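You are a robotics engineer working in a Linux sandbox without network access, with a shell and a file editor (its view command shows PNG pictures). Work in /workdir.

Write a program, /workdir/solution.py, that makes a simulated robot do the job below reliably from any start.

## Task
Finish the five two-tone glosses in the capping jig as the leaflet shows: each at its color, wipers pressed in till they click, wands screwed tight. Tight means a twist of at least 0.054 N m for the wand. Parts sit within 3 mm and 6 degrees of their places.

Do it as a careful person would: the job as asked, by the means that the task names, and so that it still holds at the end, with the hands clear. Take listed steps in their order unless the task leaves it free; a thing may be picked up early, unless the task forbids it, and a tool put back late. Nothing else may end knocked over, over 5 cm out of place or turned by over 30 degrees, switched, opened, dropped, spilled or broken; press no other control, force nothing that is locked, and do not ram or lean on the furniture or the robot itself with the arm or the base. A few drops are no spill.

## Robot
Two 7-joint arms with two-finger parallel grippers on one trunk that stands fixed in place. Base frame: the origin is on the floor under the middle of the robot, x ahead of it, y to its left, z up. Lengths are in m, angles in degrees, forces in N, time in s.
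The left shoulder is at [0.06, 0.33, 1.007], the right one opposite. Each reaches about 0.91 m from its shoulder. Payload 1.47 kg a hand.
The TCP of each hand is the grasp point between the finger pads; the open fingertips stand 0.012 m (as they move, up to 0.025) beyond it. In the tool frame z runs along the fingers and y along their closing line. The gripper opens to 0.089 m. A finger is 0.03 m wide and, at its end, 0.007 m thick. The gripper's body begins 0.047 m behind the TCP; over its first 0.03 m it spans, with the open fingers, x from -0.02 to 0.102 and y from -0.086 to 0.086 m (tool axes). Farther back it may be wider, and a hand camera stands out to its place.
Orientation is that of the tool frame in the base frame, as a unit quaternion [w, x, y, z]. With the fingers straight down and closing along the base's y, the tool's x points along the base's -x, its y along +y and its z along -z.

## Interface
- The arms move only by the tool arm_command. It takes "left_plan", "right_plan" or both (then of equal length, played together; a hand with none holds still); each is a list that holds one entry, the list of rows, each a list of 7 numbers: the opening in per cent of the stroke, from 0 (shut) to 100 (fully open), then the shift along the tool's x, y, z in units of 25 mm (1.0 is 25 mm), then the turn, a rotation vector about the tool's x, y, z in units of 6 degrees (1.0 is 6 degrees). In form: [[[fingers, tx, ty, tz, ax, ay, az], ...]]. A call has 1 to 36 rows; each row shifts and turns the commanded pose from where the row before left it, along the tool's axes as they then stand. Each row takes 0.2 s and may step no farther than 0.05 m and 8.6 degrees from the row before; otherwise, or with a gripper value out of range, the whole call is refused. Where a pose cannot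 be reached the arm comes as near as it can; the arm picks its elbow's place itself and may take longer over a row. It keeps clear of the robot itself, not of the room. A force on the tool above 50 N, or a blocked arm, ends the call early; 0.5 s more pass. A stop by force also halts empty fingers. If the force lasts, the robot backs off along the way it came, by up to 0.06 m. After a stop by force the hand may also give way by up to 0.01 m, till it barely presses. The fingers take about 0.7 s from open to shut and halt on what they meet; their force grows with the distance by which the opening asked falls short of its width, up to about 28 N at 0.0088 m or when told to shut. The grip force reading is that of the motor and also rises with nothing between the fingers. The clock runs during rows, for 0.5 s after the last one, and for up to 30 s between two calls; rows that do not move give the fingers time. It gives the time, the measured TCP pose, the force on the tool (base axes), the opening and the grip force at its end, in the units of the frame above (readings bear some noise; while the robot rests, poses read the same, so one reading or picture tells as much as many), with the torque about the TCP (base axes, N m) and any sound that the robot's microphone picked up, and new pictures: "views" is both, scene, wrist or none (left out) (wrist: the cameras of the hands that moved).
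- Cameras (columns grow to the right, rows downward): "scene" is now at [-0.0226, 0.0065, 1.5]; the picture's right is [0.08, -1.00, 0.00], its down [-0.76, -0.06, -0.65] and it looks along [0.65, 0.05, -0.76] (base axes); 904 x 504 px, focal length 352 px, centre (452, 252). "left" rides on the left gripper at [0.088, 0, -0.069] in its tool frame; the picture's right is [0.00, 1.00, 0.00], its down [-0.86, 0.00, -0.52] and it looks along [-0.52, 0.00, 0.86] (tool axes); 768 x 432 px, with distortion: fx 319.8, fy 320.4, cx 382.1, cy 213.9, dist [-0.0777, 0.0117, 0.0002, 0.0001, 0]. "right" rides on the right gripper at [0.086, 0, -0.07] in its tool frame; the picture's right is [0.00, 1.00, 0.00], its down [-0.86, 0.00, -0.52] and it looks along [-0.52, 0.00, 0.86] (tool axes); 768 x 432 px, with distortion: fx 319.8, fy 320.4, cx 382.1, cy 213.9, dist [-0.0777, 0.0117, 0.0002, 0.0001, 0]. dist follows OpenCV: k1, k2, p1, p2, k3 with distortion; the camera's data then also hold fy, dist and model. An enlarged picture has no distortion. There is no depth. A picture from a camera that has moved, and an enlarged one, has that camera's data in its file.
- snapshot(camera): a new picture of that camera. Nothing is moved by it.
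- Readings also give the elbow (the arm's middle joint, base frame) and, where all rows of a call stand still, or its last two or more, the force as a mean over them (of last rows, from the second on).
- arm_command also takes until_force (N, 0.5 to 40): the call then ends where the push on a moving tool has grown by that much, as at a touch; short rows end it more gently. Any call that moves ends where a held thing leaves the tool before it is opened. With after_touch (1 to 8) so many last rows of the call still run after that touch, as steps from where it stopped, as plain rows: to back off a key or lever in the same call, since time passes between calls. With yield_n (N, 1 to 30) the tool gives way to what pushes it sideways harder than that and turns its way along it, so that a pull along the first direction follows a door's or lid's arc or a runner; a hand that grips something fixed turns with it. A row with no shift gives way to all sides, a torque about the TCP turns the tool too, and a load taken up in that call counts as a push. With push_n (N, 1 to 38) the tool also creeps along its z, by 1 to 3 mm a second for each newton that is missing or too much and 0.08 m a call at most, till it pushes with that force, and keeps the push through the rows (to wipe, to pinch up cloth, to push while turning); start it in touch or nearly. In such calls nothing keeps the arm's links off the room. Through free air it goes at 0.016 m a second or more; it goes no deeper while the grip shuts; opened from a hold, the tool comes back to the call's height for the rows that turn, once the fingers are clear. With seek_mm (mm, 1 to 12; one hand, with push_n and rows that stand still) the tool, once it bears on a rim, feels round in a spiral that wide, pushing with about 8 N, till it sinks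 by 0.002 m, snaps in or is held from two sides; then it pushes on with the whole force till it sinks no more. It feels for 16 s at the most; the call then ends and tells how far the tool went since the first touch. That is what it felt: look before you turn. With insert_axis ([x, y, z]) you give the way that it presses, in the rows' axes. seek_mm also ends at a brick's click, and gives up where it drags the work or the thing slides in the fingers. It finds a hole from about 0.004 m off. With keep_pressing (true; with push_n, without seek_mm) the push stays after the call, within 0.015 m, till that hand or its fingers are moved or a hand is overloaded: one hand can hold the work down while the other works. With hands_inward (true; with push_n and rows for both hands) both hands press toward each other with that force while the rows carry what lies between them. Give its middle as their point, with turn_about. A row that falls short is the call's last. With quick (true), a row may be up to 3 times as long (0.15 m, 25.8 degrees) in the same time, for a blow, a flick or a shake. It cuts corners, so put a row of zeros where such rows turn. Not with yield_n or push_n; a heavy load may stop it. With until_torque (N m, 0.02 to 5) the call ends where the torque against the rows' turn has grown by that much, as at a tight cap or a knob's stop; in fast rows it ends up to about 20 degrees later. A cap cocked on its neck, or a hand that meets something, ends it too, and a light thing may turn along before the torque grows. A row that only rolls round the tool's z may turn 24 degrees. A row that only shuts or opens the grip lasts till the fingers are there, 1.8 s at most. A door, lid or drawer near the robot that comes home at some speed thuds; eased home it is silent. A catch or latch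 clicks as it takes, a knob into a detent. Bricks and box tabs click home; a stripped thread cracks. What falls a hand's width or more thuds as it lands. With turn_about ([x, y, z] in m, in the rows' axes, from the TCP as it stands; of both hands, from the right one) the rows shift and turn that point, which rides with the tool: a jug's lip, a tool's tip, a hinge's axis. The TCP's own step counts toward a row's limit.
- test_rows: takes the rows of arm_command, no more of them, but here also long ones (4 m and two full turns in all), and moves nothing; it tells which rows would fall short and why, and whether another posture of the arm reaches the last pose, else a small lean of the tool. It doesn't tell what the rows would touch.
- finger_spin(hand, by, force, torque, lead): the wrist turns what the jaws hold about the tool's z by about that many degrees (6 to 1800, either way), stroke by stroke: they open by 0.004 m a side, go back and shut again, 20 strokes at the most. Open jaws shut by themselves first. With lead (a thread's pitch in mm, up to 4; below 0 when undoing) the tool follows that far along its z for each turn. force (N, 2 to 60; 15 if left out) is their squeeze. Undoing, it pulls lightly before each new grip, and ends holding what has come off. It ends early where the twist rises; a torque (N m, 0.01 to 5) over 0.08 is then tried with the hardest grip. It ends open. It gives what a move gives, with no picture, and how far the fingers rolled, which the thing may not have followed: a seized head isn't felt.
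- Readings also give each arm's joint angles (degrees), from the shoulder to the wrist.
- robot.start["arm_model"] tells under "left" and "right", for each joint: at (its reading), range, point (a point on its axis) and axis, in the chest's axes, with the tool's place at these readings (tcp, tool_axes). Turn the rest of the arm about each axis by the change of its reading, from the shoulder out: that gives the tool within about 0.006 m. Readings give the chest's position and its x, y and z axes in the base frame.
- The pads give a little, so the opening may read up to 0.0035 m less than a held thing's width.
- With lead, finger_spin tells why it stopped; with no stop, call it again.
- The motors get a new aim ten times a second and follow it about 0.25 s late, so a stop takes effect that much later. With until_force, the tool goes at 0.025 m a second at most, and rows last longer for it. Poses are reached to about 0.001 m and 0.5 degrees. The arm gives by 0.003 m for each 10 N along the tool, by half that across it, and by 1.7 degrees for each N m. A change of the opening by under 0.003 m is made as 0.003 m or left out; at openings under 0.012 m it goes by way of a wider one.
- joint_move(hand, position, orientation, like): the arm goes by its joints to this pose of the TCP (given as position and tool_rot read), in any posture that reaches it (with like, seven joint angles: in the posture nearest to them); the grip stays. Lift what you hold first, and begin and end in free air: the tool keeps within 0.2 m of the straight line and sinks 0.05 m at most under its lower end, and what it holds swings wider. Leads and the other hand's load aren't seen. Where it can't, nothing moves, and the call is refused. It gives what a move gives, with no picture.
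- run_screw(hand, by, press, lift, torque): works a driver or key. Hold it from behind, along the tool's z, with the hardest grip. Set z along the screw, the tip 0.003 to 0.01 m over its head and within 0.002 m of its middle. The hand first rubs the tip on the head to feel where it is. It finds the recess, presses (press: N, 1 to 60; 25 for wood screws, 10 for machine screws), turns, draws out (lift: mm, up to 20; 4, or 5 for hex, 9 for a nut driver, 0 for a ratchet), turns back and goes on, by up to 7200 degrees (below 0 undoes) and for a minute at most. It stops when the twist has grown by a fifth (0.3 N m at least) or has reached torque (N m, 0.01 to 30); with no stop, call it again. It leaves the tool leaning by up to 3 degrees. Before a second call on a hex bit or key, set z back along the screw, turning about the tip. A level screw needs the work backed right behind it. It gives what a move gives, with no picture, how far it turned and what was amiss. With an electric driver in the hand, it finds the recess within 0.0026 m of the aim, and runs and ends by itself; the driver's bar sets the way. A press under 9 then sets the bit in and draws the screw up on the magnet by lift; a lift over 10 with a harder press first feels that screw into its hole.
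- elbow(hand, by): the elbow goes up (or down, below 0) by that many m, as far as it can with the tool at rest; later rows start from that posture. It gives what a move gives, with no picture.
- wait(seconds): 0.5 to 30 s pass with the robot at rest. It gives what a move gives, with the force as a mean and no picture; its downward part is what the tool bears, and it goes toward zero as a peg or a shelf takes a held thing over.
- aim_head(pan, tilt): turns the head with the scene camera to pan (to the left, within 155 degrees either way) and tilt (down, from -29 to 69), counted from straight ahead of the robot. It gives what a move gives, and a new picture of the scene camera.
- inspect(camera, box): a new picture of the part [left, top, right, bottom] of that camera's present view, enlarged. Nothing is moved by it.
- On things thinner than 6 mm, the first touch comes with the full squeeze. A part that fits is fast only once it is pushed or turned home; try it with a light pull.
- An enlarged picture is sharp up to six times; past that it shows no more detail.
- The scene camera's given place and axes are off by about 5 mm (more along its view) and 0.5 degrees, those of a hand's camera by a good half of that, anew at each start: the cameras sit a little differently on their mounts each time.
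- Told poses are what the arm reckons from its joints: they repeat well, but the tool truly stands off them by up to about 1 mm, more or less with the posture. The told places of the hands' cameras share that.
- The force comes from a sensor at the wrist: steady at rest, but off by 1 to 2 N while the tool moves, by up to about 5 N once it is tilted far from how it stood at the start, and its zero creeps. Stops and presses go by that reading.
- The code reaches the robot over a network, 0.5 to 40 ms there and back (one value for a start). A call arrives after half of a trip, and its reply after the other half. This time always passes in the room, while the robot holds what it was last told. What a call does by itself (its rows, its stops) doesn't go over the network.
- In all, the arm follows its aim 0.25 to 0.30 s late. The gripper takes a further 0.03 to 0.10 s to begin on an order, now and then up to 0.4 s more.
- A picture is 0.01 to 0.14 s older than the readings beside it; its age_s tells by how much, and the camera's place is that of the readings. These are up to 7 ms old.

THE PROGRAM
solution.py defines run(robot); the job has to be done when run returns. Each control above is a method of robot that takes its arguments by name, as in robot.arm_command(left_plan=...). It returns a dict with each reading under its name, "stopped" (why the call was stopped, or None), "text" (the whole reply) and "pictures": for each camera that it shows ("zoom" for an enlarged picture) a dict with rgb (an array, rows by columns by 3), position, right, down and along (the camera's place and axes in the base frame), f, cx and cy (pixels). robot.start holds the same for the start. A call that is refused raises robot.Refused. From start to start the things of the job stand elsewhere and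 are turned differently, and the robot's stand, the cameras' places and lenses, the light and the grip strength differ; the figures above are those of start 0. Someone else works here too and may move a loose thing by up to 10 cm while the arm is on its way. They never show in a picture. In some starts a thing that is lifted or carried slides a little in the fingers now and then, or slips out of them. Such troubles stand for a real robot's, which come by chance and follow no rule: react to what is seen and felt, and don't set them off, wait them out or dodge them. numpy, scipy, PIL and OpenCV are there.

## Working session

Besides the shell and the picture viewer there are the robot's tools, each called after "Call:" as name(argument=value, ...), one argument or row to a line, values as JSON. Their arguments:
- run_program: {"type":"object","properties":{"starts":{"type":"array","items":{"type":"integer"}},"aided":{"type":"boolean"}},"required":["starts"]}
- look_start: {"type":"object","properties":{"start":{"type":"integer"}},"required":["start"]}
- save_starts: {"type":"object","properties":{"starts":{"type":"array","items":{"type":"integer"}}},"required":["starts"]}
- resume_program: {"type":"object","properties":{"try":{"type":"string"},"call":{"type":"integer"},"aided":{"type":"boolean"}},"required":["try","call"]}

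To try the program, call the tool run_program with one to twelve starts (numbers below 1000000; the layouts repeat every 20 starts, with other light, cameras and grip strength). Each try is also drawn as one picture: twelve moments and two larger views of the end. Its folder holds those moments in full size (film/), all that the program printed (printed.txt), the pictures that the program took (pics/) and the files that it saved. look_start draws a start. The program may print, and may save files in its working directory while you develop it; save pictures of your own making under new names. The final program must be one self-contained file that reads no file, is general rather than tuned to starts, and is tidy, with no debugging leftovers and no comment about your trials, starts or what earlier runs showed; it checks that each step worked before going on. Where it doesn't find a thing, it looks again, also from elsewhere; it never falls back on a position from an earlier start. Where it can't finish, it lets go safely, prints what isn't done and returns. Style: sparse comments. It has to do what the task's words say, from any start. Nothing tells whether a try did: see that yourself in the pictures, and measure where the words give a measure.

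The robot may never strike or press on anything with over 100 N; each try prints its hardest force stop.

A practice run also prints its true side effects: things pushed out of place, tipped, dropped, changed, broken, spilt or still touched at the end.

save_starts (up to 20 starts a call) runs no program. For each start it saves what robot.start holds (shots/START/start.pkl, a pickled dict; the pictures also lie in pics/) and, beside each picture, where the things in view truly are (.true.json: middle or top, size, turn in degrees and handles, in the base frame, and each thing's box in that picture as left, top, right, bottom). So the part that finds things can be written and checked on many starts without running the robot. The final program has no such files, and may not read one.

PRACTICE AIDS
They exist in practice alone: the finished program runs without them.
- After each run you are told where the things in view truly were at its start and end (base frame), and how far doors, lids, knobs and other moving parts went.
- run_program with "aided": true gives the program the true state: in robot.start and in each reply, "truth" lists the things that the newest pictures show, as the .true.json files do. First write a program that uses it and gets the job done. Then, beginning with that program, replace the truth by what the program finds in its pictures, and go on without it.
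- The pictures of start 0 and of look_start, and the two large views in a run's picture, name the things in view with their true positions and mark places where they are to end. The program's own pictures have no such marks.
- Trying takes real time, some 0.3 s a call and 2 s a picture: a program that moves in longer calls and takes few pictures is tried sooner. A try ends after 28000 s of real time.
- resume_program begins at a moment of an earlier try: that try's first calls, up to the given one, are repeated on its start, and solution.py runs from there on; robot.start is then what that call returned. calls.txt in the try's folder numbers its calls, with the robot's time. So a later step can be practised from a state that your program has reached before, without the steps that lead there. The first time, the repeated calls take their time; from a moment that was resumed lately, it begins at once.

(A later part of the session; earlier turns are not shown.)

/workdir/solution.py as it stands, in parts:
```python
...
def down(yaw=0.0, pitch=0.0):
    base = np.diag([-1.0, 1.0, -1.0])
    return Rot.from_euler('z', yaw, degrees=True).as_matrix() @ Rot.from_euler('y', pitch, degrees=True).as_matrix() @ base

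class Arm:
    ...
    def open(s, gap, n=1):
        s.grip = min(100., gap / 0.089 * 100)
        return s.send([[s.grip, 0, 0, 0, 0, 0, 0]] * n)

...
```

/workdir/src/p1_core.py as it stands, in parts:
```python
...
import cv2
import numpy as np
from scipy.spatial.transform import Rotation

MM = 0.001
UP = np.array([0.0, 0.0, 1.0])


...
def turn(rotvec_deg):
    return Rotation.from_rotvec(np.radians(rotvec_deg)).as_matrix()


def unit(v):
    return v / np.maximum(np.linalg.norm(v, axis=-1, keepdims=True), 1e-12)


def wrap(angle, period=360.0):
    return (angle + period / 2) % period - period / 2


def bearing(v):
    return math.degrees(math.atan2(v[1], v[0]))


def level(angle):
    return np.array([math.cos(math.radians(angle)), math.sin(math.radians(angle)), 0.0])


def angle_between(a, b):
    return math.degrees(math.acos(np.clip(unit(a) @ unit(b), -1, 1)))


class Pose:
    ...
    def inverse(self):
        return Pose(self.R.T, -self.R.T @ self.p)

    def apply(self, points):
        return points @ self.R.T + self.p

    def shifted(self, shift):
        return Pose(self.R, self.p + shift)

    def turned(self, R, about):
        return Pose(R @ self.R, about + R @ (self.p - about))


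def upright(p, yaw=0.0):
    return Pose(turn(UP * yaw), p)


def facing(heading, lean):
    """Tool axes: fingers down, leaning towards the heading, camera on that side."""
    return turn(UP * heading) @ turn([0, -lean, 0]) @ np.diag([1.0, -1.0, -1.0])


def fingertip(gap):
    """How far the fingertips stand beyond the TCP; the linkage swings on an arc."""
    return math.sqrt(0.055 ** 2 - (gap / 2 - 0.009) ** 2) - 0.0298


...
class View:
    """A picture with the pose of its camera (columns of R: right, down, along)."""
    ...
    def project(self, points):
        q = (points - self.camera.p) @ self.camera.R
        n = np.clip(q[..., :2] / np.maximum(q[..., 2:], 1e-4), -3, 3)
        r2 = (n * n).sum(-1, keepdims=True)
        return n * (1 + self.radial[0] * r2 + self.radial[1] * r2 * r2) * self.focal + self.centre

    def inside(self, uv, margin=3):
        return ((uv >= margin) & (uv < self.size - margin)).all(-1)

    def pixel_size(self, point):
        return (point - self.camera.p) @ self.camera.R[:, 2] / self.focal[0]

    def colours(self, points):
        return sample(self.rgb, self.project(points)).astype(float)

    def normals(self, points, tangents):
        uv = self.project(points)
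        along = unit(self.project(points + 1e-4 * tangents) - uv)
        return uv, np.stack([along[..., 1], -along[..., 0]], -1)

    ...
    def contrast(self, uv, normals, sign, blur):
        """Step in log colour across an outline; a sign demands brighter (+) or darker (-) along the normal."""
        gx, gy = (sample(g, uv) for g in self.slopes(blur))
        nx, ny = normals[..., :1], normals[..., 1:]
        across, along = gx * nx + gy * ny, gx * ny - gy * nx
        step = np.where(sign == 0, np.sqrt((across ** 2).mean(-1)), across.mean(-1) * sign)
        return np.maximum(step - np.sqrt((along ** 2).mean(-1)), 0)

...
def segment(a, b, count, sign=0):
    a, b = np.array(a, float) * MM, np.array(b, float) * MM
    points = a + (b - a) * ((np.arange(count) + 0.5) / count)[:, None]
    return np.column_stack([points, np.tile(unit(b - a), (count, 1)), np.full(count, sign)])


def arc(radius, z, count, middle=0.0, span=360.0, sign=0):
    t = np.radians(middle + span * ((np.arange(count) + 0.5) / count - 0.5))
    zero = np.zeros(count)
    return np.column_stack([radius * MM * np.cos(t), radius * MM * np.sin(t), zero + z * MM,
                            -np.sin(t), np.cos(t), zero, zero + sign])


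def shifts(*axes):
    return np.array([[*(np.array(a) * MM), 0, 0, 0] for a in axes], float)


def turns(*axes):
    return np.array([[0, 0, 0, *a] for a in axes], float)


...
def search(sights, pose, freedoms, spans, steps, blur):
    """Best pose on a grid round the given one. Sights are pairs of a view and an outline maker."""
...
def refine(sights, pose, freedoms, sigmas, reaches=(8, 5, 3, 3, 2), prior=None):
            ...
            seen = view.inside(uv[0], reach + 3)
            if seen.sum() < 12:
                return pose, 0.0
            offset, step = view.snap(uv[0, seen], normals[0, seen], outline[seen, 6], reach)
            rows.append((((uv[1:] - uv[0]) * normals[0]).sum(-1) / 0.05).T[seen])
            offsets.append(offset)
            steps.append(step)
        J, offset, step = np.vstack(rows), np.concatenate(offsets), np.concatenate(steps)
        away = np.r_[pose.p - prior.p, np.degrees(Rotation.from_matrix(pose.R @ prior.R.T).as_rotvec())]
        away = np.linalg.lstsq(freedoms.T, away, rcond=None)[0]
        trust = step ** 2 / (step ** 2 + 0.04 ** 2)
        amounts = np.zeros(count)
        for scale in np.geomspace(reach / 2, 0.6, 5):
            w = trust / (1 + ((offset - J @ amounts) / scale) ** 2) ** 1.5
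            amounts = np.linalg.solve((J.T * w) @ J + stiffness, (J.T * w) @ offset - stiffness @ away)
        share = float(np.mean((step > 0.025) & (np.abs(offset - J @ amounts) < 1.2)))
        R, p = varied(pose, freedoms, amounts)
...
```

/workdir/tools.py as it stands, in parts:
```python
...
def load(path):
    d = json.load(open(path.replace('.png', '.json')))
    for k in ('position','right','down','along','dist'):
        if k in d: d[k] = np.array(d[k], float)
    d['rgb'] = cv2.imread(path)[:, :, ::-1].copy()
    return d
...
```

```bash
cd /workdir && python3 - <<'E'
s = open('src/p1_core.py').read()
s = s.replace('''import numpy as np
from scipy.spatial.transform import Rotation
''', '''import numpy as np
from scipy.optimize import linear_sum_assignment
from scipy.spatial.transform import Rotation
''')
s = s.replace('''UP = np.array([0.0, 0.0, 1.0])
''', '''X, Y, UP = np.eye(3)


class Trouble(Exception):
    pass
''')
s = s.replace('''def unit(v):''', '''def rotvec(R):
    return np.degrees(Rotation.from_matrix(R).as_rotvec())


def unit(v):''')
s = s.replace('''def level(angle):''', '''def apart(a, b):
    return math.hypot(a[0] - b[0], a[1] - b[1])


def level(angle):''')
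s = s.replace('''        return Pose(R @ self.R, about + R @ (self.p - about))
''', '''        return Pose(R @ self.R, about + R @ (self.p - about))

    def raised(self, height):
        return self.shifted(UP * height)

    def towards(self, other, share):
        return Pose(self.R @ turn(rotvec(self.R.T @ other.R) * share), self.p + (other.p - self.p) * share)

    @property
    def yaw(self):
        return bearing(self.R[:, 0])
''')
s = s.replace("np.degrees(Rotation.from_matrix(pose.R @ prior.R.T).as_rotvec())", "rotvec(pose.R @ prior.R.T)")
open('src/p1_core.py', 'w').write(s)
E
cat > src/p2_things.py <<'E'


def scan(view, outline, height, yaws, cell, count):
    """The likeliest places of a flat outline that lies level at this height."""
    rays = np.column_stack([(np.array([[0, 0], [0, 1], [1, 0], [1, 1]]) * view.size - view.centre) / view.focal,
                            np.ones(4)]) @ view.camera.R.T
    corners = view.camera.p + rays * ((height - view.camera.p[2]) / np.minimum(rays[:, 2:], -0.3))
    xs, ys = (np.arange(corners[:, k].min(), corners[:, k].max(), cell) for k in (0, 1))
    plane = np.stack(np.meshgrid(xs, ys, [height], indexing='ij'), -1)[:, :, 0]
    seen = view.inside(view.project(plane))
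    bins = np.round(np.degrees(np.arctan2(outline[:, 4], outline[:, 3])))
    responses = {}

    def response(angle, sign):
        key = round(angle / 15) % (24 if sign else 12), sign
        if key not in responses:
            step = view.contrast(*view.normals(plane, level(15 * key[0])), sign, cell / view.pixel_size(corners.mean(0)))
            responses[key] = np.pad(seen * step / (step + 0.1), pad).astype(np.float32)
        return responses[key]

    pad = int(np.linalg.norm(outline[:, :2], axis=1).max() / cell) + 2
    scores = np.zeros((len(yaws),) + seen.shape, np.float32)
    for score, yaw in zip(scores, yaws):
        spots = np.round(outline[:, :3] @ turn(UP * yaw).T / cell).astype(int) + pad
        for (i, j, _), angle, sign in zip(spots, bins + yaw, outline[:, 6]):
            score += response(angle, sign)[i:i + len(xs), j:j + len(ys)]
    best = scores.max(0)
    peaks = np.argwhere((best == cv2.dilate(best, np.ones((15, 15)))) & (best > 0))
    peaks = peaks[np.argsort(-best[tuple(peaks.T)])[:count]]
    return [upright(plane[i, j], yaws[scores[:, i, j].argmax()]) for i, j in peaks]


def hue(colours):
    """Angle and strength of the median colour."""
    r, g, b = np.median(np.log(colours.reshape(-1, 3) + 8), axis=0)
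    chroma = np.array([r - (g + b) / 2, (g - b) * math.sqrt(0.75)])
    return bearing(chroma), float(np.linalg.norm(chroma))


def patch(middle, across, down):
    steps = np.linspace(-1, 1, 9)
    return (middle + steps[:, None, None] * across + steps[None, :, None] * down).reshape(-1, 3) * MM


# ---------------------------------------------------------------- the things
# Sizes are in mm. The frame of a thing lies in the middle of its top.

def rectangle(y, half_x, half_y, counts):
    c = [[-half_x, y - half_y, 0], [half_x, y - half_y, 0], [half_x, y + half_y, 0], [-half_x, y + half_y, 0]]
    return np.vstack([segment(c[k], c[(k + 1) % 4], counts[k % 2]) for k in range(4)])


def unhidden(outline, eye, radius, z):
    """Leaves out what a level disc hides."""
    points = outline[:, :3] / MM
    crossing = points + (eye - points) * ((z - points[:, 2:]) / (eye[2] - points[:, 2:]))
    return outline[(points[:, 2] >= z) | (np.hypot(crossing[:, 0], crossing[:, 1]) > radius + 0.3)]


def seen_from(pose, eye):
    return pose.inverse().apply(eye) / MM


def finger_outline(gap, sides):
    lines = [segment([16.8, 6.88, -3], [16.8, 6.88, -12], 10), segment([15.8, 3.3, -1.6], [15.8, 5.8, -1.6], 6),
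             segment([-10, 0, -1.5], [12, 0, -1.5], 16), segment([-13.8, 0, -5], [-13.8, 0, -27], 16)]
    if gap < 0.06:
        lines += [segment([8.43, 14, -17], [8.43, 14, -33], 12), segment([8.43, 9.5, -11.5], [8.43, 11.5, -11.5], 5)]
    finger = np.vstack(lines) + [0, gap / 2, fingertip(gap), 0, 0, 0, 0]
    outline = np.vstack([finger * [1, side, 1, 1, side, 1, 1] for side in sides])
    return lambda pose, eye: outline


POCKETS = (-100, -50, 0, 50, 100)
JIG_OUTLINE = np.vstack([rectangle(0, 31.75, 129.9, (8, 30))] + [rectangle(y, 12.78, 12.78, (6, 6)) for y in POCKETS])
JIG_TOP = 0.794


def jig_outline(pose, eye):
    return JIG_OUTLINE


def barrel_body(pose, eye, foot=-64.4):
    eye = seen_from(pose, eye)
    shown = [eye @ level(90 * k) > 12.5 for k in range(4)]
    lines = []
    for k in range(4):
        a, b = (11.8 * (level(90 * k) + side * level(90 * k + 90)) for side in (-1, 1))
        lines.append(segment(a - UP * 11.3, b - UP * 11.3, 8))
        if shown[k]:
            lines += [segment(a + UP * z, b + UP * z, 10) for z in (-15.3, foot)]
        if shown[k] != shown[(k + 1) % 4]:
            lines.append(segment(b - UP * 16, b + UP * foot, 12))
    return unhidden(unhidden(np.vstack(lines), eye, 8.5, 0), eye, 8.5, -6)


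NECK = np.vstack([arc(8.4, 0, 28), arc(6.7, 0, 28)])
FLANGE = np.vstack([arc(8.63, 0, 40), arc(5.8, 0, 32)])
CAP = arc(10.85, 0, 44)


def barrel_outline(pose, eye):
    return np.vstack([NECK, barrel_body(pose, eye)])


def neck_outline(pose, eye):
    return np.vstack([NECK, barrel_body(pose, eye, -47)])


def flange_outline(pose, eye):
    return FLANGE


def wiper_outline(pose, eye):
    eye = seen_from(pose, eye)
    return unhidden(np.vstack([FLANGE, arc(6.05, -14.2, 16, bearing(eye), 150)]), eye, 8.63, 0)


def wand_outline(pose, eye):
    eye = seen_from(pose, eye)
    half = math.degrees(math.acos(min(1.0, 11.95 / math.hypot(*eye[:2]))))
    flanks = [11.95 * level(bearing(eye) + side * half) for side in (-1, 1)]
    below = [arc(11.95, -36.2, 20, bearing(eye), 2 * half)] + [segment(f - UP * 4, f - UP * 34, 10) for f in flanks]
    return np.vstack([CAP, *below]) if half > 30 else CAP


def barrel_hue(view, pose):
    eye = seen_from(pose, view.camera.p)
    face = level(90 * round(bearing(eye) / 90))
    return hue(view.colours(pose.apply(patch(12 * face - 26 * UP, 8 * np.cross(UP, face), 8 * UP))))


def brightness(view, pose, radius):
    return float(np.median(view.colours(pose.apply(arc(radius, 0, 24)[:, :3])).mean(1)))


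def is_barrel(view, pose):
    return barrel_hue(view, pose)[1] > 0.25


def is_wiper(view, pose):
    return brightness(view, pose, 7.2) > 1.15 * brightness(view, pose, 3.5)


def is_wand(view, pose):
    angle, strength = hue(view.colours(pose.apply(patch(0 * UP, 6 * X, 6 * Y))))
    return abs(wrap(angle - 45)) < 30 and strength > 0.15


class Kind:
    """A kind of part. Its top stands `stored` over the jig's top on its tray and `placed` when put in.
    The point `depth` under its top is held at the tool's point `pinch`."""

    def __init__(self, name, outline, top, looks_right, **sizes):
        self.name, self.outline, self.top, self.looks_right = name, outline, top, looks_right
        self.square = sizes.pop('square', False)
        self.least_lean = sizes.pop('least_lean', 0)
        self.__dict__.update({key: np.multiply(value, MM) for key, value in sizes.items()})


BARREL = Kind('barrel', barrel_outline, NECK, is_barrel, square=True, stored=41, placed=47, length=71, width=24,
              opening=31, depth=19, pinch=(0, 0, 10), tray=(-50, 280, 0))
WIPER = Kind('wiper', wiper_outline, FLANGE, is_wiper, least_lean=20, stored=-14, placed=50, length=16, width=17.2,
             opening=27, depth=1, pinch=(-4, 0, 19), tray=(-100, -300, 0))
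WAND = Kind('wand', wand_outline, CAP, is_wand, stored=56, placed=77, length=83, width=24,
            opening=32, depth=14, pinch=(0, 0, 10), tray=(-20, -300, 0))


def locate(view, outline, guess, span, yaw_span=0):
    """Fits a thing that stands upright at a known height."""
    sights = [(view, outline)]
    freedoms = np.vstack([shifts(X, Y), turns(UP)])
    step = max(0.5, span / 8)
    pose = search(sights, guess, freedoms, (span, span, yaw_span), (step, step, 4), 0.7 * step * MM)
    return refine(sights, pose, freedoms, (3, 3, 3 if yaw_span else 0.01), (5, 3, 3, 2))


def find_parts(view, kind, height):
    found = []
    for guess in scan(view, kind.top, height, [0], MM, 14):
        pose, share = locate(view, kind.outline, guess, 1.5, 44 * kind.square)
        if share > 0.6 and kind.looks_right(view, pose):
            found.append(pose)
    return found
E
cat > src/p3_hand.py <<'E'


# ---------------------------------------------------------------- the arms

STROKE = 0.089


def camera_of(picture):
    R = np.column_stack([picture['right'], picture['down'], picture['along']])
    return Pose(Rotation.from_matrix(R).as_matrix(), picture['position'])


class Hand:
    def __init__(self, robot, name):
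        self.robot, self.name = robot, name
        self.side = 1 if name == 'left' else -1
        self.sounds = ''
        self.read(robot.start)
        self.aim, self.opening = self.pose, self.gap
        self.lens = robot.start['pictures'][name]
        self.told_mount = self.mount = self.pose.inverse() @ camera_of(self.lens)
        model = robot.start['arm_model'][name]
        joints = np.array(model['point'])
        self.shoulder = joints[1] + robot.start['chest position']
        self.span = np.linalg.norm(joints[3] - joints[1]) + np.linalg.norm(joints[5] - joints[3])
        wrist = self.pose.R.T @ (model['tcp'] - joints[5])
        self.wrist_back, self.wrist_aside = wrist[2], math.hypot(*wrist[:2])

    def read(self, reply):
        w, x, y, z = reply[self.name + '_tool_rot']
        self.pose = Pose(Rotation.from_quat([x, y, z, w]).as_matrix(), reply[self.name + '_position'])
        self.gap = reply[self.name + '_finger_gap']
        self.force = np.array(reply[self.name + '_force'])
        self.torque = np.array(reply[self.name + '_wrist_torque'])
        self.roll = reply[self.name + '_joint angles'][6]
        self.sounds += str(reply.get('heard', ''))

    def reaches(self, pose):
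        to_wrist = pose.R.T @ (pose.p - self.shoulder) - UP * self.wrist_back
        return math.hypot(to_wrist[2], math.hypot(*to_wrist[:2]) - self.wrist_aside) < self.span - 0.024

    def heading_to(self, point):
        return bearing(point - self.shoulder)

    def lean_for(self, stations, least=0):
        """The smallest lean that reaches all of these pairs of a point and a heading."""
        for lean in range(least, 46):
            if all(self.reaches(Pose(facing(heading, lean), point)) for point, heading in stations):
                return lean
        raise Trouble(f'a place is out of reach of the {self.name} arm')

    def row(self, shift=(0, 0, 0), rotation=(0, 0, 0)):
        return [min(100.0, 100 * self.opening / STROKE), *map(float, np.divide(shift, 0.025)),
                *map(float, np.divide(rotation, 6))]

    def send(self, rows, **limits):
        """Runs the rows; tells whether one of the limits ended them."""
        for first in range(0, len(rows), 36):
            reply = self.robot.arm_command(**{self.name + '_plan': [rows[first:first + 36]]}, **limits)
            self.read(reply)
            if reply['stopped']:
                self.aim = self.pose
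                if not limits:
                    raise Trouble(f'the {self.name} arm was stopped: {reply["stopped"]}')
                return True
        if np.linalg.norm(self.pose.p - self.aim.p) > 2 * MM or np.abs(rotvec(self.pose.R.T @ self.aim.R)).max() > 1.5:
            self.aim = self.pose
        return False

    def move(self, *poses, step=0.04, rest=1, **limits):
        rows = []
        for pose in poses:
            start = self.aim
            count = math.ceil(max(np.linalg.norm(pose.p - start.p) / step,
                                  np.linalg.norm(rotvec(start.R.T @ pose.R)) / 8.4, 1))
            for k in range(count):
                following = start.towards(pose, (k + 1) / count)
                change = self.aim.inverse() @ following
                rows.append(self.row(change.p, rotvec(change.R)))
                self.aim = following
        return self.send(rows + [self.row()] * rest, **limits)

    def travel(self, target, height):
        """Up, across at this height of the TCP or higher, and down."""
        over = [pose.raised(max(0.0, height - pose.p[2])) for pose in (self.aim, target)]
        self.move(*over, target, step=0.035, rest=2)
        if np.linalg.norm(self.pose.p - target.p) > 6 * MM:
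            raise Trouble(f'the {self.name} arm fell short')

    def home_in(self, target, clearances):
        """Comes down towards the target in stages, each of which takes out most of the error of the last."""
        for clearance in clearances:
            self.aim = self.aim.towards(self.pose, 0.7)
            self.move(target.raised(clearance * MM), step=0.01)
        self.aim = self.aim.towards(self.pose, 0.5)

    def open_to(self, opening):
        self.opening = opening
        self.send([self.row()])

    def look(self, points=None, margin=0.0):
        """A picture, enlarged round these points if there are any."""
        if points is None:
            reply = self.robot.snapshot(camera=self.name)
        else:
            whole = View(self.lens, self.pose @ self.mount)
            uv = whole.project(np.atleast_2d(points))
            half = np.ptp(uv, axis=0) / 2 + margin / whole.pixel_size(np.atleast_2d(points).mean(0))
            half = whole.size * np.clip((half / whole.size).max(), 0.1, 0.5)
            middle = np.clip((uv.min(0) + uv.max(0)) / 2, half, whole.size - half)
            box = [int(round(v)) for v in (*(middle - half), *(middle + half))]
            reply = self.robot.inspect(camera=self.name, box=box)
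        picture = next(iter(reply['pictures'].values()))
        return View(picture, camera_of(picture) @ self.told_mount.inverse() @ self.mount)

    def calibrate(self):
        """Finds how the camera really sits, from the outline of the fingers."""
        sights = []
        for opening, groups in ((STROKE, ([-1], [1])), (0.05, ([-1, 1],)), (0.02, ([-1, 1],))):
            self.opening = opening
            self.send([self.row()] * 6)
            for sides in groups:
                shape = finger_outline(self.gap, sides)
                view = self.look(self.pose.apply(shape(None, None)[:, :3]), 9 * MM)
                view.camera = self.told_mount
                sights.append((view, shape))
        pose = search(sights, upright([0, 0, 0]), shifts(*self.told_mount.R.T), (6, 6, 12), (1, 1, 2), 0.6 * MM)
        pose, share = refine(sights, pose, np.vstack([shifts(X, Y, UP), turns(X, Y, UP)]), (9, 9, 9, 0.5, 0.5, 0.5),
                             (12, 8, 5, 3, 3, 2))
        if share > 0.8:
            self.mount = pose.inverse() @ self.told_mount
        return share > 0.8

    def park(self):
        self.travel(Pose(facing(0, 0), [0.36, 0.36 * self.side, 1.08]), 1.0)

    def get_ready(self):
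        """Lifts the hand clear and rolls its camera to the outer side."""
        self.move(self.aim.raised(max(0.0, 1.1 - self.aim.p[2])),
                  Pose(self.aim.R, [0.4, self.aim.p[1] / 2 + 0.15 * self.side, 1.1]))
        angle = wrap(self.aim.yaw)
        if abs(angle) > 90:
            angle = math.copysign(angle % 360 if self.roll * self.side > 0 else -angle % 360, self.roll * self.side)
        count = math.ceil(abs(angle) / 23) or 1
        self.aim = self.aim @ upright([0, 0, 0], angle)
        self.send([self.row(rotation=UP * angle / count)] * count + [self.row()])
        self.park()
E
cat > src/p4_job.py <<'E'


# ---------------------------------------------------------------- the job

SEATED_WIPER = 49 * MM
SEATED_WAND = 72.5 * MM
THREAD_PITCH = 3 * MM
FIRM_TWIST = 0.12


class Job:
    def __init__(self, robot):
        self.left, self.right = Hand(robot, 'left'), Hand(robot, 'right')
        self.busy = None
        self.jig = None
        self.tones = None
        self.stock = {kind: [] for kind in (BARREL, WIPER, WAND)}
        self.done = {step: set() for step in ('barrel', 'wiper', 'click', 'wand', 'twist')}

    def use(self, hand):
        if self.busy not in (None, hand):
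            self.busy.park()
        self.busy = hand
        return hand

    def height(self, over_jig):
        return self.jig.p[2] + over_jig

    def pocket(self, index, over_jig=0.0):
        return self.jig @ upright([0, POCKETS[index] * MM, over_jig])

    def clear_height(self, hanging=0.0):
        """The TCP's height at which the fingers, or what hangs from them, pass over all parts."""
        return self.height(WAND.placed) + 0.014 + max(hanging, 0.035)

    def stand_at(self, hand, offset, lean):
        hand.travel(Pose(facing(self.jig.yaw, lean), self.jig.apply(np.array(offset) * MM)), self.clear_height())

    # ---- looking round

    def find_jig(self, hand):
        for spot in ([0.55, 0.05], [0.62, 0.05], [0.48, 0.05], [0.55, -0.12], [0.55, 0.2]):
            hand.travel(Pose(facing(0, 31), [*spot, 1.06]), 1.06)
            view = hand.look()
            for guess in scan(view, JIG_OUTLINE, JIG_TOP, np.arange(-45, 46, 3), 2 * MM, 3):
                pose, share = self.fit_jig(view, guess)
                if share > 0.7:
                    self.jig = pose
                    return
        raise Trouble('the jig was not found')

    @staticmethod
    def fit_jig(view, guess):
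        sights = [(view, jig_outline)]
        freedoms = np.vstack([shifts(X, Y, UP), turns(UP)])
        pose = search(sights, guess, freedoms, (6, 6, 12, 2), (1.5, 1.5, 3, 1), MM)
        return refine(sights, pose, freedoms, (9, 9, 9, 3), (5, 3, 3, 2))

    def calibrate(self, hand):
        for offset in ([-90, 0, 56], [-60, 0, 120], [-90, 70, 56], [-90, -70, 56]):
            self.stand_at(hand, offset, 31)
            if hand.calibrate():
                return
        raise Trouble(f'the {hand.name} camera does not show the fingers clearly')

    def read_jig(self, hand):
        """Measures the jig from close by and gives the hues of its labels."""
        for offset in ([-125, 0, 80], [-125, 0, 120], [-150, 20, 100]):
            self.stand_at(hand, offset, 31)
            view = hand.look(self.jig.apply(JIG_OUTLINE[:, :3]), 15 * MM)
            pose, share = self.fit_jig(view, self.jig)
            labels = [hue(view.colours(pose.apply(patch(np.array([-32, y, -17]), 8 * Y, 3 * UP)))) for y in POCKETS]
            if share > 0.7 and all(strength > 0.2 for _, strength in labels):
                self.jig = pose
                return [angle for angle, _ in labels]
        raise Trouble('the labels of the jig could not be read')

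    def in_jig(self, point):
        x, y, _ = self.jig.inverse().apply(point)
        return abs(x) < 0.035 and abs(y) < 0.133

    def survey(self, hand, kind):
        """Finds the parts of a kind that are still to be put in; gives them with the views that showed them."""
        wanted = len(POCKETS) - len(self.done[kind.name])
        found = []
        hand.open_to(STROKE)
        for shift in ([0, 0], [-60, -60 * hand.side], [60, 60 * hand.side], [-60, 60 * hand.side], [60, -60 * hand.side]):
            middle = self.jig.apply(kind.tray + np.array([*shift, 0]) * MM) + UP * kind.stored
            stand = np.array([middle[0] - 0.02, middle[1], 1.06 if hand is self.left else 0.96])
            hand.travel(Pose(facing(0, hand.lean_for([(stand, 0)], 15)), stand), stand[2])
            view = hand.look(middle + np.array([[0.09, 0.17, 0], [-0.09, -0.17, 0]]), 0.02)
            for pose in find_parts(view, kind, middle[2]):
                if not self.in_jig(pose.p) and all(apart(pose.p, other.p) > 0.015 for other, _ in found):
                    found.append((pose, view))
            if len(found) >= wanted:
                break
        hand.open_to(kind.opening)
        if not found:
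            raise Trouble(f'no {kind.name} was found')
        self.stock[kind] = sorted((pose for pose, _ in found), key=lambda pose: pose.p[1] * hand.side)
        return found

    def match_colours(self, hand, labels):
        hues = [barrel_hue(view, pose)[0] for pose, view in self.survey(hand, BARREL)]
        self.tones = list(labels)
        for barrel, index in zip(*linear_sum_assignment(wrap(np.subtract.outer(hues, labels)) ** 2)):
            self.tones[index] = hues[barrel]

    # ---- picking up

    def heading_for(self, hand, kind, pose):
        return wrap(pose.yaw, 90) if kind.square else hand.heading_to(pose.p)

    @staticmethod
    def grasp_of(kind, pose, heading, lean):
        R = facing(heading, lean)
        return Pose(R, pose.p - UP * kind.depth - R @ kind.pinch)

    def plan_grasp(self, hand, kind, part, indices):
        """A grasp whose lean also reaches these pockets."""
        places = [part] + [self.pocket(index) for index in indices]
        height = self.clear_height(kind.length)
        stations = [(np.array([*pose.p[:2], height]), self.heading_for(hand, kind, pose)) for pose in places]
        return self.grasp_of(kind, part, stations[0][1], hand.lean_for(stations, kind.least_lean))

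    def pick(self, hand, kind, index=None):
        """Takes a part and lifts it; gives its pose in the hand and its pocket."""
        for _ in range(6):
            if not self.stock[kind]:
                self.survey(hand, kind)
            if abs(hand.opening - kind.opening) > MM:
                hand.open_to(kind.opening)
            part = self.stock[kind].pop(0)
            over = self.plan_grasp(hand, kind, part, [] if kind.square else [index]).raised(kind.depth + 0.032)
            hand.travel(over, self.clear_height())
            view = hand.look([part.p, part.p - UP * kind.length], 0.028)
            part, share = locate(view, kind.outline, part, 6, 8 * kind.square)
            if share < 0.55 or not kind.looks_right(view, part):
                self.stock[kind] = []
                continue
            if kind.square:
                index = int(np.argmin(np.abs(wrap(np.subtract(self.tones, barrel_hue(view, part)[0])))))
            grasp = self.plan_grasp(hand, kind, part, [index])
            hand.move(grasp.raised(kind.depth + 0.03), step=0.02)
            hand.home_in(grasp, [kind.depth / MM + 20])
            blocked = hand.move(grasp, step=0.005, until_force=4)
            if not blocked:
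                hand.open_to(0.0)
                if abs(hand.gap - kind.width) < 2 * MM:
                    held = hand.pose.inverse() @ upright(part.p, grasp.yaw)
                    held.p[1] = 0.0
                    hand.move(hand.aim.raised(0.012), step=0.004, rest=0)
                    return held, index
                hand.open_to(kind.opening)
            hand.move(over, step=0.02)
            self.stock[kind] = []
        raise Trouble(f'no {kind.name} could be picked up')

    def fit_held(self, hand, kind, held, view):
        """The pose of a part in the hand, where it may have slid or swung; None if it is gone."""
        if abs(hand.gap - kind.width) > 3 * MM:
            return None
        tool = view.camera @ hand.mount.inverse()
        sights = [(view, kind.outline)]
        freedoms = np.vstack([shifts(*tool.R.T), turns(tool.R[:, 1])])
        pose = search(sights, tool @ held, freedoms, (6, 0, 12, 9), (0.75, 1, 1, 3), 0.5 * MM)
        pose, share = refine(sights, pose, freedoms, (3, 0.1, 3, 1), (6, 4, 3, 3, 2))
        return tool.inverse() @ pose

    # ---- putting in

    def aim_at(self, hand, kind, held, index):
        """Carries a part to its place and measures both there. Gives the held pose and where the part's top goes."""
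        mouth = self.pocket(index, {BARREL: 0.0, WIPER: BARREL.placed, WAND: SEATED_WIPER}[kind])
        heading = self.heading_for(hand, kind, mouth)
        waiting = upright(mouth.p + UP * (kind.length + 0.012) - level(heading) * 0.018 * (not kind.square), heading)
        hand.travel(waiting @ held.inverse(), self.clear_height(kind.length))
        top = (hand.pose @ held).p
        view = hand.look([top, top - UP * kind.length, mouth.p, mouth.p - UP * 0.02], 0.035 if kind.square else 0.018)
        held = self.fit_held(hand, kind, held, view)
        if held is None:
            raise Trouble(f'a {kind.name} slipped out')
        if kind is BARREL:
            jig, share = locate(view, jig_outline, self.jig, 2)
            found = mouth.shifted(jig.p - self.jig.p)
        else:
            found, share = locate(view, neck_outline if kind is WIPER else flange_outline, mouth, 3)
        return held, upright([*found.p[:2], self.height(kind.placed)], heading)

    def insert(self, hand, kind, held, index):
        sink = {BARREL: 24, WIPER: 13, WAND: 55}[kind] * MM
        slack = {BARREL: 2, WIPER: 9, WAND: 3}[kind] * MM
        for attempt in range(7):
            held, seat = self.aim_at(hand, kind, held, index)
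            target = seat.shifted(level(72 * attempt) * 0.7 * MM * (attempt > 1)) @ held.inverse()
            hand.move(target.raised(sink + 0.012))
            hand.home_in(target.raised(sink), (7, 3))
            hand.move(target.raised(0.004 if kind is WIPER else -0.002), step=0.003, until_force=4)
            if (hand.pose @ held).p[2] - seat.p[2] < slack:
                hand.open_to(kind.opening)
                return seat
            hand.move(target.raised(sink + 0.012), step=0.01)
        raise Trouble(f'a {kind.name} would not go in')

    def press(self, hand, seat, index):
        """Presses a wiper home with the lower edge of the fingertips."""
        heading = hand.heading_to(seat.p)
        lean = hand.lean_for([(seat.p + UP * 0.06, heading)], 3)
        R = facing(heading, lean)
        touch = Pose(R, seat.p - R @ np.array([-min(lean * 2, 12.5) * MM, 0, fingertip(0.006)]))
        hand.move(hand.aim.raised(0.025), step=0.01, rest=0)
        hand.open_to(0.006)
        hand.move(touch.raised(0.015))
        hand.sounds = ''
        hand.move(touch.raised(-0.004), step=0.003, until_force=3)
        for force in (17, 8, 8):
            hand.move(hand.aim.raised(-0.012), step=0.0006, until_force=force)
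            if 'snap' in hand.sounds:
                self.done['click'].add(index)
                break
        hand.move(touch.raised(0.02), step=0.01, rest=0)
        if index not in self.done['click']:
            raise Trouble('a wiper did not click')

    def tighten(self, hand, index):
        cap = self.pocket(index, WAND.placed)
        heading = hand.heading_to(cap.p)
        swing = 70 if hand.lean_for([(cap.p + UP * 0.05, heading)]) == 0 else 45
        lean = hand.lean_for([(cap.p + UP * 0.05, heading + k * swing) for k in (-1, 0, 1)])
        if abs(hand.opening - WAND.opening) > MM:
            hand.open_to(WAND.opening)
        hand.travel(self.grasp_of(WAND, cap, heading, lean).raised(0.045), self.clear_height())
        view = hand.look([cap.p, cap.p - UP * 0.06], 0.025)
        cap, share = locate(view, wand_outline, cap, 3)

        def station(turned, sunk):
            return self.grasp_of(WAND, cap.raised(-sunk), heading + swing - turned, lean)

        angles = np.linspace(0, 2 * swing, round(swing / 4) + 1)
        sunk = 0.0
        hand.move(station(0, -0.045))
        hand.home_in(station(0, 0), [34])
        if hand.move(station(0, 0), step=0.005, until_force=4):
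            raise Trouble('the fingers did not get round a cap')
        for _ in range(round(1100 / (2 * swing))):
            zero = hand.torque[2]
            hand.open_to(0.0)
            path = [station(a, sunk + THREAD_PITCH * a / 360) for a in angles[1:]]
            if hand.move(*path, until_torque=0.05):
                for _ in range(20):
                    if hand.torque[2] - zero >= FIRM_TWIST:
                        self.done['twist'].add(index)
                        break
                    hand.move(hand.aim.turned(turn(-2 * UP), cap.p))
            turned = wrap(heading - hand.pose.yaw) + swing
            sunk = min(sunk + THREAD_PITCH * turned / 360, WAND.placed - SEATED_WAND)
            hand.open_to(WAND.opening)
            if index in self.done['twist']:
                hand.move(hand.aim.raised(0.045), step=0.015, rest=0)
                return
            hand.move(*[station(a, sunk) for a in angles[angles < turned][::-1]])
        raise Trouble('a wand did not come tight')

    def run(self):
        for hand in (self.left, self.right):
            hand.get_ready()
        hand = self.use(self.left)
        self.find_jig(hand)
        self.calibrate(hand)
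        self.match_colours(hand, self.read_jig(hand))
        while len(self.done['barrel']) < len(POCKETS):
            held, index = self.pick(hand, BARREL)
            self.insert(hand, BARREL, held, index)
            self.done['barrel'].add(index)
        hand = self.use(self.right)
        self.calibrate(hand)
        far_first = range(len(POCKETS) - 1, -1, -1)
        for index in far_first:
            seat = self.insert(hand, WIPER, *self.pick(hand, WIPER, index))
            self.done['wiper'].add(index)
            self.press(hand, seat, index)
        for index in far_first:
            self.insert(hand, WAND, *self.pick(hand, WAND, index))
            self.done['wand'].add(index)
        for index in range(len(POCKETS)):
            self.tighten(self.use(self.left if self.pocket(index).p[1] > 0 else self.right), index)
        self.use(None)


def run(robot):
    job = Job(robot)
    try:
        job.run()
    except (Trouble, robot.Refused) as trouble:
        print('Not finished:', trouble)
E
cat > src/dev.py <<'E'


# ======== development harness ========
import pickle as _pk, sys as _sys, traceback as _tb, time as _time
_LOG, _TXT = [], open('log.txt', 'w')
_STATE = dict(truth=None, n=0, pic=0, clock=0)
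np.set_printoptions(precision=1, suppress=True, linewidth=200)
def _say(*a):
    print(*a, file=_TXT, flush=True)
def _stack(skip=2):
    f, out = _sys._getframe(skip), []
    while f and len(out) < 4:
        if f.f_code.co_name not in ('send', 'call', 'run', '_run', 'wrapped', '<listcomp>'): out.append(f.f_code.co_name)
        if f.f_code.co_name in ('run', '_run'): break
        f = f.f_back
    return '/'.join(out[::-1])
class _Proxy:
    def __init__(s, r): s._r = r; s.start = r.start; s.Refused = r.Refused
    def __getattr__(s, name):
        def call(**kw):
            where = _stack()
            rep = getattr(s._r, name)(**kw)
            _STATE['n'] += 1
            if rep.get('truth') is not None and rep.get('pictures'): _STATE['truth'] = rep['truth']
            lim = {k: v for k, v in kw.items() if not k.endswith('_plan')}
            h = 'left' if 'left_plan' in kw or kw.get('hand') == 'left' else 'right'
            if 'clock' in rep and not rep.get('pictures'):
                w, x, y, z = rep[h + '_tool_rot']; R = Rotation.from_quat([x, y, z, w]).as_matrix()
                _say(f"{_STATE['n']:4d} t={rep['clock']:.0f} {h[0]} {where} n={len(kw.get(h + '_plan', [[]])[0])} {lim or ''} p={np.array(rep[h + '_position']) * 1000} h={bearing(R[:, 0]):.1f} l={angle_between(R[:, 2], -UP):.1f} gap={rep[h + '_finger_gap'] * 1000:.1f} gf={rep[h + '_gripper_force']} F={rep[h + '_force']} Tz={rep[h + '_wrist_torque'][2]}", rep['stopped'] or '', ('HEARD ' + str(rep['heard'])) if 'heard' in rep else '', [l for l in rep['text'].split('\n') if not l.startswith(('clock', 'left_', 'right_', 'chest', 'head', 'heard')) and 'joints allow' not in l] or '')
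            else:
                _say(f"{_STATE['n']:4d} {name} {where} {lim}")
            return rep
        return call
_look0 = Hand.look
def _look(self, *a, **k):
    v = _look0(self, *a, **k)
    v.tag = _STATE['n']; v.truth = _STATE['truth']
    _LOG.append(dict(n=v.tag, where=_stack(), hand=self.name, png=cv2.imencode('.png', v.rgb)[1], focal=v.focal, centre=v.centre, radial=v.radial, camera=(v.camera.R, v.camera.p), mount=(self.mount.R, self.mount.p), told=(self.told_mount.R, self.told_mount.p), gap=self.gap, truth=v.truth, fits=[]))
    v.entry = _LOG[-1]
    return v
Hand.look = _look
_refine0 = refine
def refine(sights, pose, *a, **k):
    out, share = _refine0(sights, pose, *a, **k)
    view, shape = sights[0]
    name = getattr(shape, '__name__', '')
    for v, sh in sights:
        v.entry['fits'].append(dict(shape=name, R=out.R, p=out.p, share=share, uv=v.project(out.apply(sh(out, v.camera.p)[:, :3]))))
    err = ''
    if view.truth and name != '<lambda>':
        key = {'neck': 'barrel', 'flange': 'wiper'}.get(name.split('_')[0], name.split('_')[0])
        c = [(np.array([*t['centre'][:2], t['foot_top_z'][1]]), t) for t in view.truth if t['name'].endswith(key)]
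        if c:
            p, t = min(c, key=lambda c: np.linalg.norm(c[0] - out.p))
            err = f"err={(out.p - p) * 1000} dyaw={wrap(out.yaw - t['yaw'], 90):.1f} truetilt={t['tilt']}"
    if 'find_parts' not in _stack() or share > 0.5:
        _say(f"       fit {_stack()} {name} p={out.p * 1000} yaw={out.yaw:.1f} tilt={angle_between(out.R[:, 2], UP):.1f} share={share:.2f} moved={(out.p - pose.p) * 1000} {err}")
    return out, share
if hasattr(Job, 'fit_held'):
    _fh = Job.fit_held
    def wrapped(self, hand, kind, held, *a, **k):
        out = _fh(self, hand, kind, held, *a, **k)
        if out is not None: _say(f"       HELD {kind.name} was={held.p * 1000} change={(out.p - held.p) * 1000} turn={rotvec(out.R @ held.R.T)}")
        return out
    Job.fit_held = wrapped
_run = run
def run(robot):
    t0 = _time.time()
    try:
        _run(_Proxy(robot))
    except Exception:
        print(_tb.format_exc())
    finally:
        _pk.dump(_LOG, open('log.pkl', 'wb'))
        print('real', round(_time.time() - t0), 'cpu', round(_time.process_time()))
E
cat > build.sh <<'E'
#!/bin/bash
cd /workdir
cat src/p1_core.py src/p2_things.py src/p3_hand.py src/p4_job.py > prog.py
if [ "$1" = final ]; then cp prog.py solution.py; else cat prog.py src/dev.py $2 > solution.py; fi
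python3 -m py_compile solution.py && wc -l prog.py
E
chmod +x build.sh && ./build.sh dev && cat > t_scan.py <<'E'
import pickle, time
from prog import *
np.set_printoptions(precision=1, suppress=True, linewidth=160)
for s in (7, 3, 13, 6, 10, 17):
    e = pickle.load(open(f'runs/009_start{s}/log.pkl', 'rb'))[0]
    v = View(e['pic'], camera_of(e['pic'])); t = time.time()
    G = scan(v, JIG_OUTLINE, JIG_TOP, np.arange(-45, 46, 3), 2 * MM, 3)
    print(s, round(time.time() - t, 1), [(p.p * 1000, round(p.yaw, 1), round(sh, 2)) for p, sh in (Job.fit_jig(v, g) for g in G)], round(time.time() - t, 1))
    t = time.time(); print('   ', [p.p * 1000 for p in find_parts(v, BARREL, .835)], round(time.time() - t, 1))
E
python3 t_scan.py
```

```text
876 prog.py
7 0.4 [(array([523.6, -49.7, 787.5]), -0.2, 0.98), (array([523.4, -99.7, 787.5]), -0.3, 0.75), (array([523.8,   0.8, 788.9]), -0.2, 0.72)] 0.8
    [array([502.3, 247.3, 835. ]), array([475.9, 290.6, 835. ]), array([481.4, 201.2, 835. ]), array([507.9, 155.2, 835. ]), array([497. , 337.9, 835. ])] 2.1
3 0.5 [(array([674.8,  -1.3, 792.4]), 0.1, 1.0), (array([674.6, -51. , 793.3]), 0.1, 0.75), (array([674.7,  48.8, 792.7]), 0.1, 0.75)] 0.9
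    [array([620.6, 290.8, 835. ]), array([616.1, 198.4, 835. ]), array([598.8, 337.6, 835. ]), array([594.4, 245.6, 835. ])] 1.8
13 0.4 [(array([726.7,  49.4, 794. ]), 0.1, 1.0), (array([726.8,  -0.6, 793.9]), 0.1, 0.75), (array([726.4,  99.4, 794.3]), 0.1, 0.77)] 0.8
    [array([706.3, 347.7, 835. ]), array([685.3, 300.3, 835. ]), array([712.1, 255.4, 835. ])] 1.8
6 0.5 [(array([625.6, 154.4, 799.7]), 0.0, 1.0), (array([625.6, 104.3, 799.7]), -0.0, 0.75), (array([625.4, 204.1, 800.2]), 0.1, 0.76)] 0.8
    [array([532.1, 363. , 835. ])] 1.8
10 0.5 [(array([628.2, 101.3, 793.8]), -0.3, 0.99), (array([628.2, 150.8, 794.6]), -0.2, 0.76), (array([628. ,  51.2, 793.7]), -0.3, 0.77)] 0.8
    [array([628.8, 301.7, 835. ]), array([602.2, 346.6, 835. ])] 2.0
17 0.5 [(array([577.4, -48.2, 800.1]), -0.1, 0.99), (array([577.2, -97.9, 800.7]), -0.1, 0.77), (array([577.4,   1.9, 800.4]), -0.1, 0.74)] 0.9
    [array([527.3, 237.1, 835. ]), array([504. , 284.6, 835. ]), array([501.7, 190.4, 835. ]), array([525. , 142.9, 835. ]), array([529.7, 330.9, 835. ])] 2.0
```

```bash
cd /workdir && sed -i 's/if share > 0.7:/if share > 0.87:/; s/if share > 0.7 and all/if share > 0.8 and all/' src/p4_job.py && ./build.sh dev
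```

```text
876 prog.py
```

Call:
run_program(
  starts=[13],
  aided=true,
)

```text
start 13: the program ran to its end; ended at 154 s after 108 calls; force stops 0; side effects: shade blue is still touched; picture: runs/011_start13/film.png
truly, at the start (base frame, m): glitter gloss barrel middle [0.705, 0.347, 0.799], turned -95.0 degrees; glitter gloss barrel middle [0.71, 0.255, 0.799], turned -91.0 degrees; glitter gloss barrel middle [0.699, 0.439, 0.799], turned -87.0 degrees; glitter gloss barrel middle [0.683, 0.3, 0.799], turned -83.0 degrees; glitter gloss barrel middle [0.678, 0.391, 0.799], turned -79.0 degrees; wiper middle [0.638, -0.169, 0.772], turned -87.0 degrees; wand middle [0.717, -0.165, 0.809], turned -87.0 degrees; wiper middle [0.64, -0.215, 0.772], turned -87.0 degrees; wand middle [0.72, -0.211, 0.809], turned -87.0 degrees; wiper middle [0.642, -0.261, 0.772], turned -87.0 degrees; wand middle [0.722, -0.257, 0.809], turned -87.0 degrees; wiper middle [0.644, -0.307, 0.772], turned -87.0 degrees; wand middle [0.724, -0.303, 0.809], turned -87.0 degrees; wiper middle [0.646, -0.353, 0.772], turned -87.0 degrees; wand middle [0.726, -0.349, 0.809], turned -87.0 degrees; capping jig middle [0.725, 0.05, 0.777], turned -90.0 degrees
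truly, at the end (base frame, m): glitter gloss barrel middle [0.723, 0.15, 0.844], turned -90.0 degrees; glitter gloss barrel middle [0.725, 0.099, 0.805], turned -90.0 degrees; glitter gloss barrel middle [0.699, 0.439, 0.799], turned -87.0 degrees; glitter gloss barrel middle [0.724, -0.001, 0.805], turned -90.0 degrees; glitter gloss barrel middle [0.678, 0.391, 0.799], turned -79.0 degrees; wiper middle [0.638, -0.169, 0.772], turned -87.0 degrees; wand middle [0.717, -0.165, 0.809], turned -87.0 degrees; wiper middle [0.64, -0.215, 0.772], turned -87.0 degrees; wand middle [0.72, -0.211, 0.809], turned -87.0 degrees; wiper middle [0.642, -0.261, 0.772], turned -87.0 degrees; wand middle [0.722, -0.257, 0.809], turned -87.0 degrees; wiper middle [0.644, -0.307, 0.772], turned -87.0 degrees; wand middle [0.724, -0.303, 0.809], turned -87.0 degrees; wiper middle [0.646, -0.353, 0.772], turned -87.0 degrees; wand middle [0.726, -0.349, 0.809], turned -87.0 degrees; capping jig middle [0.725, 0.05, 0.777], turned -90.0 degrees
Not finished: a barrel would not go in
real 165 cpu 7
```

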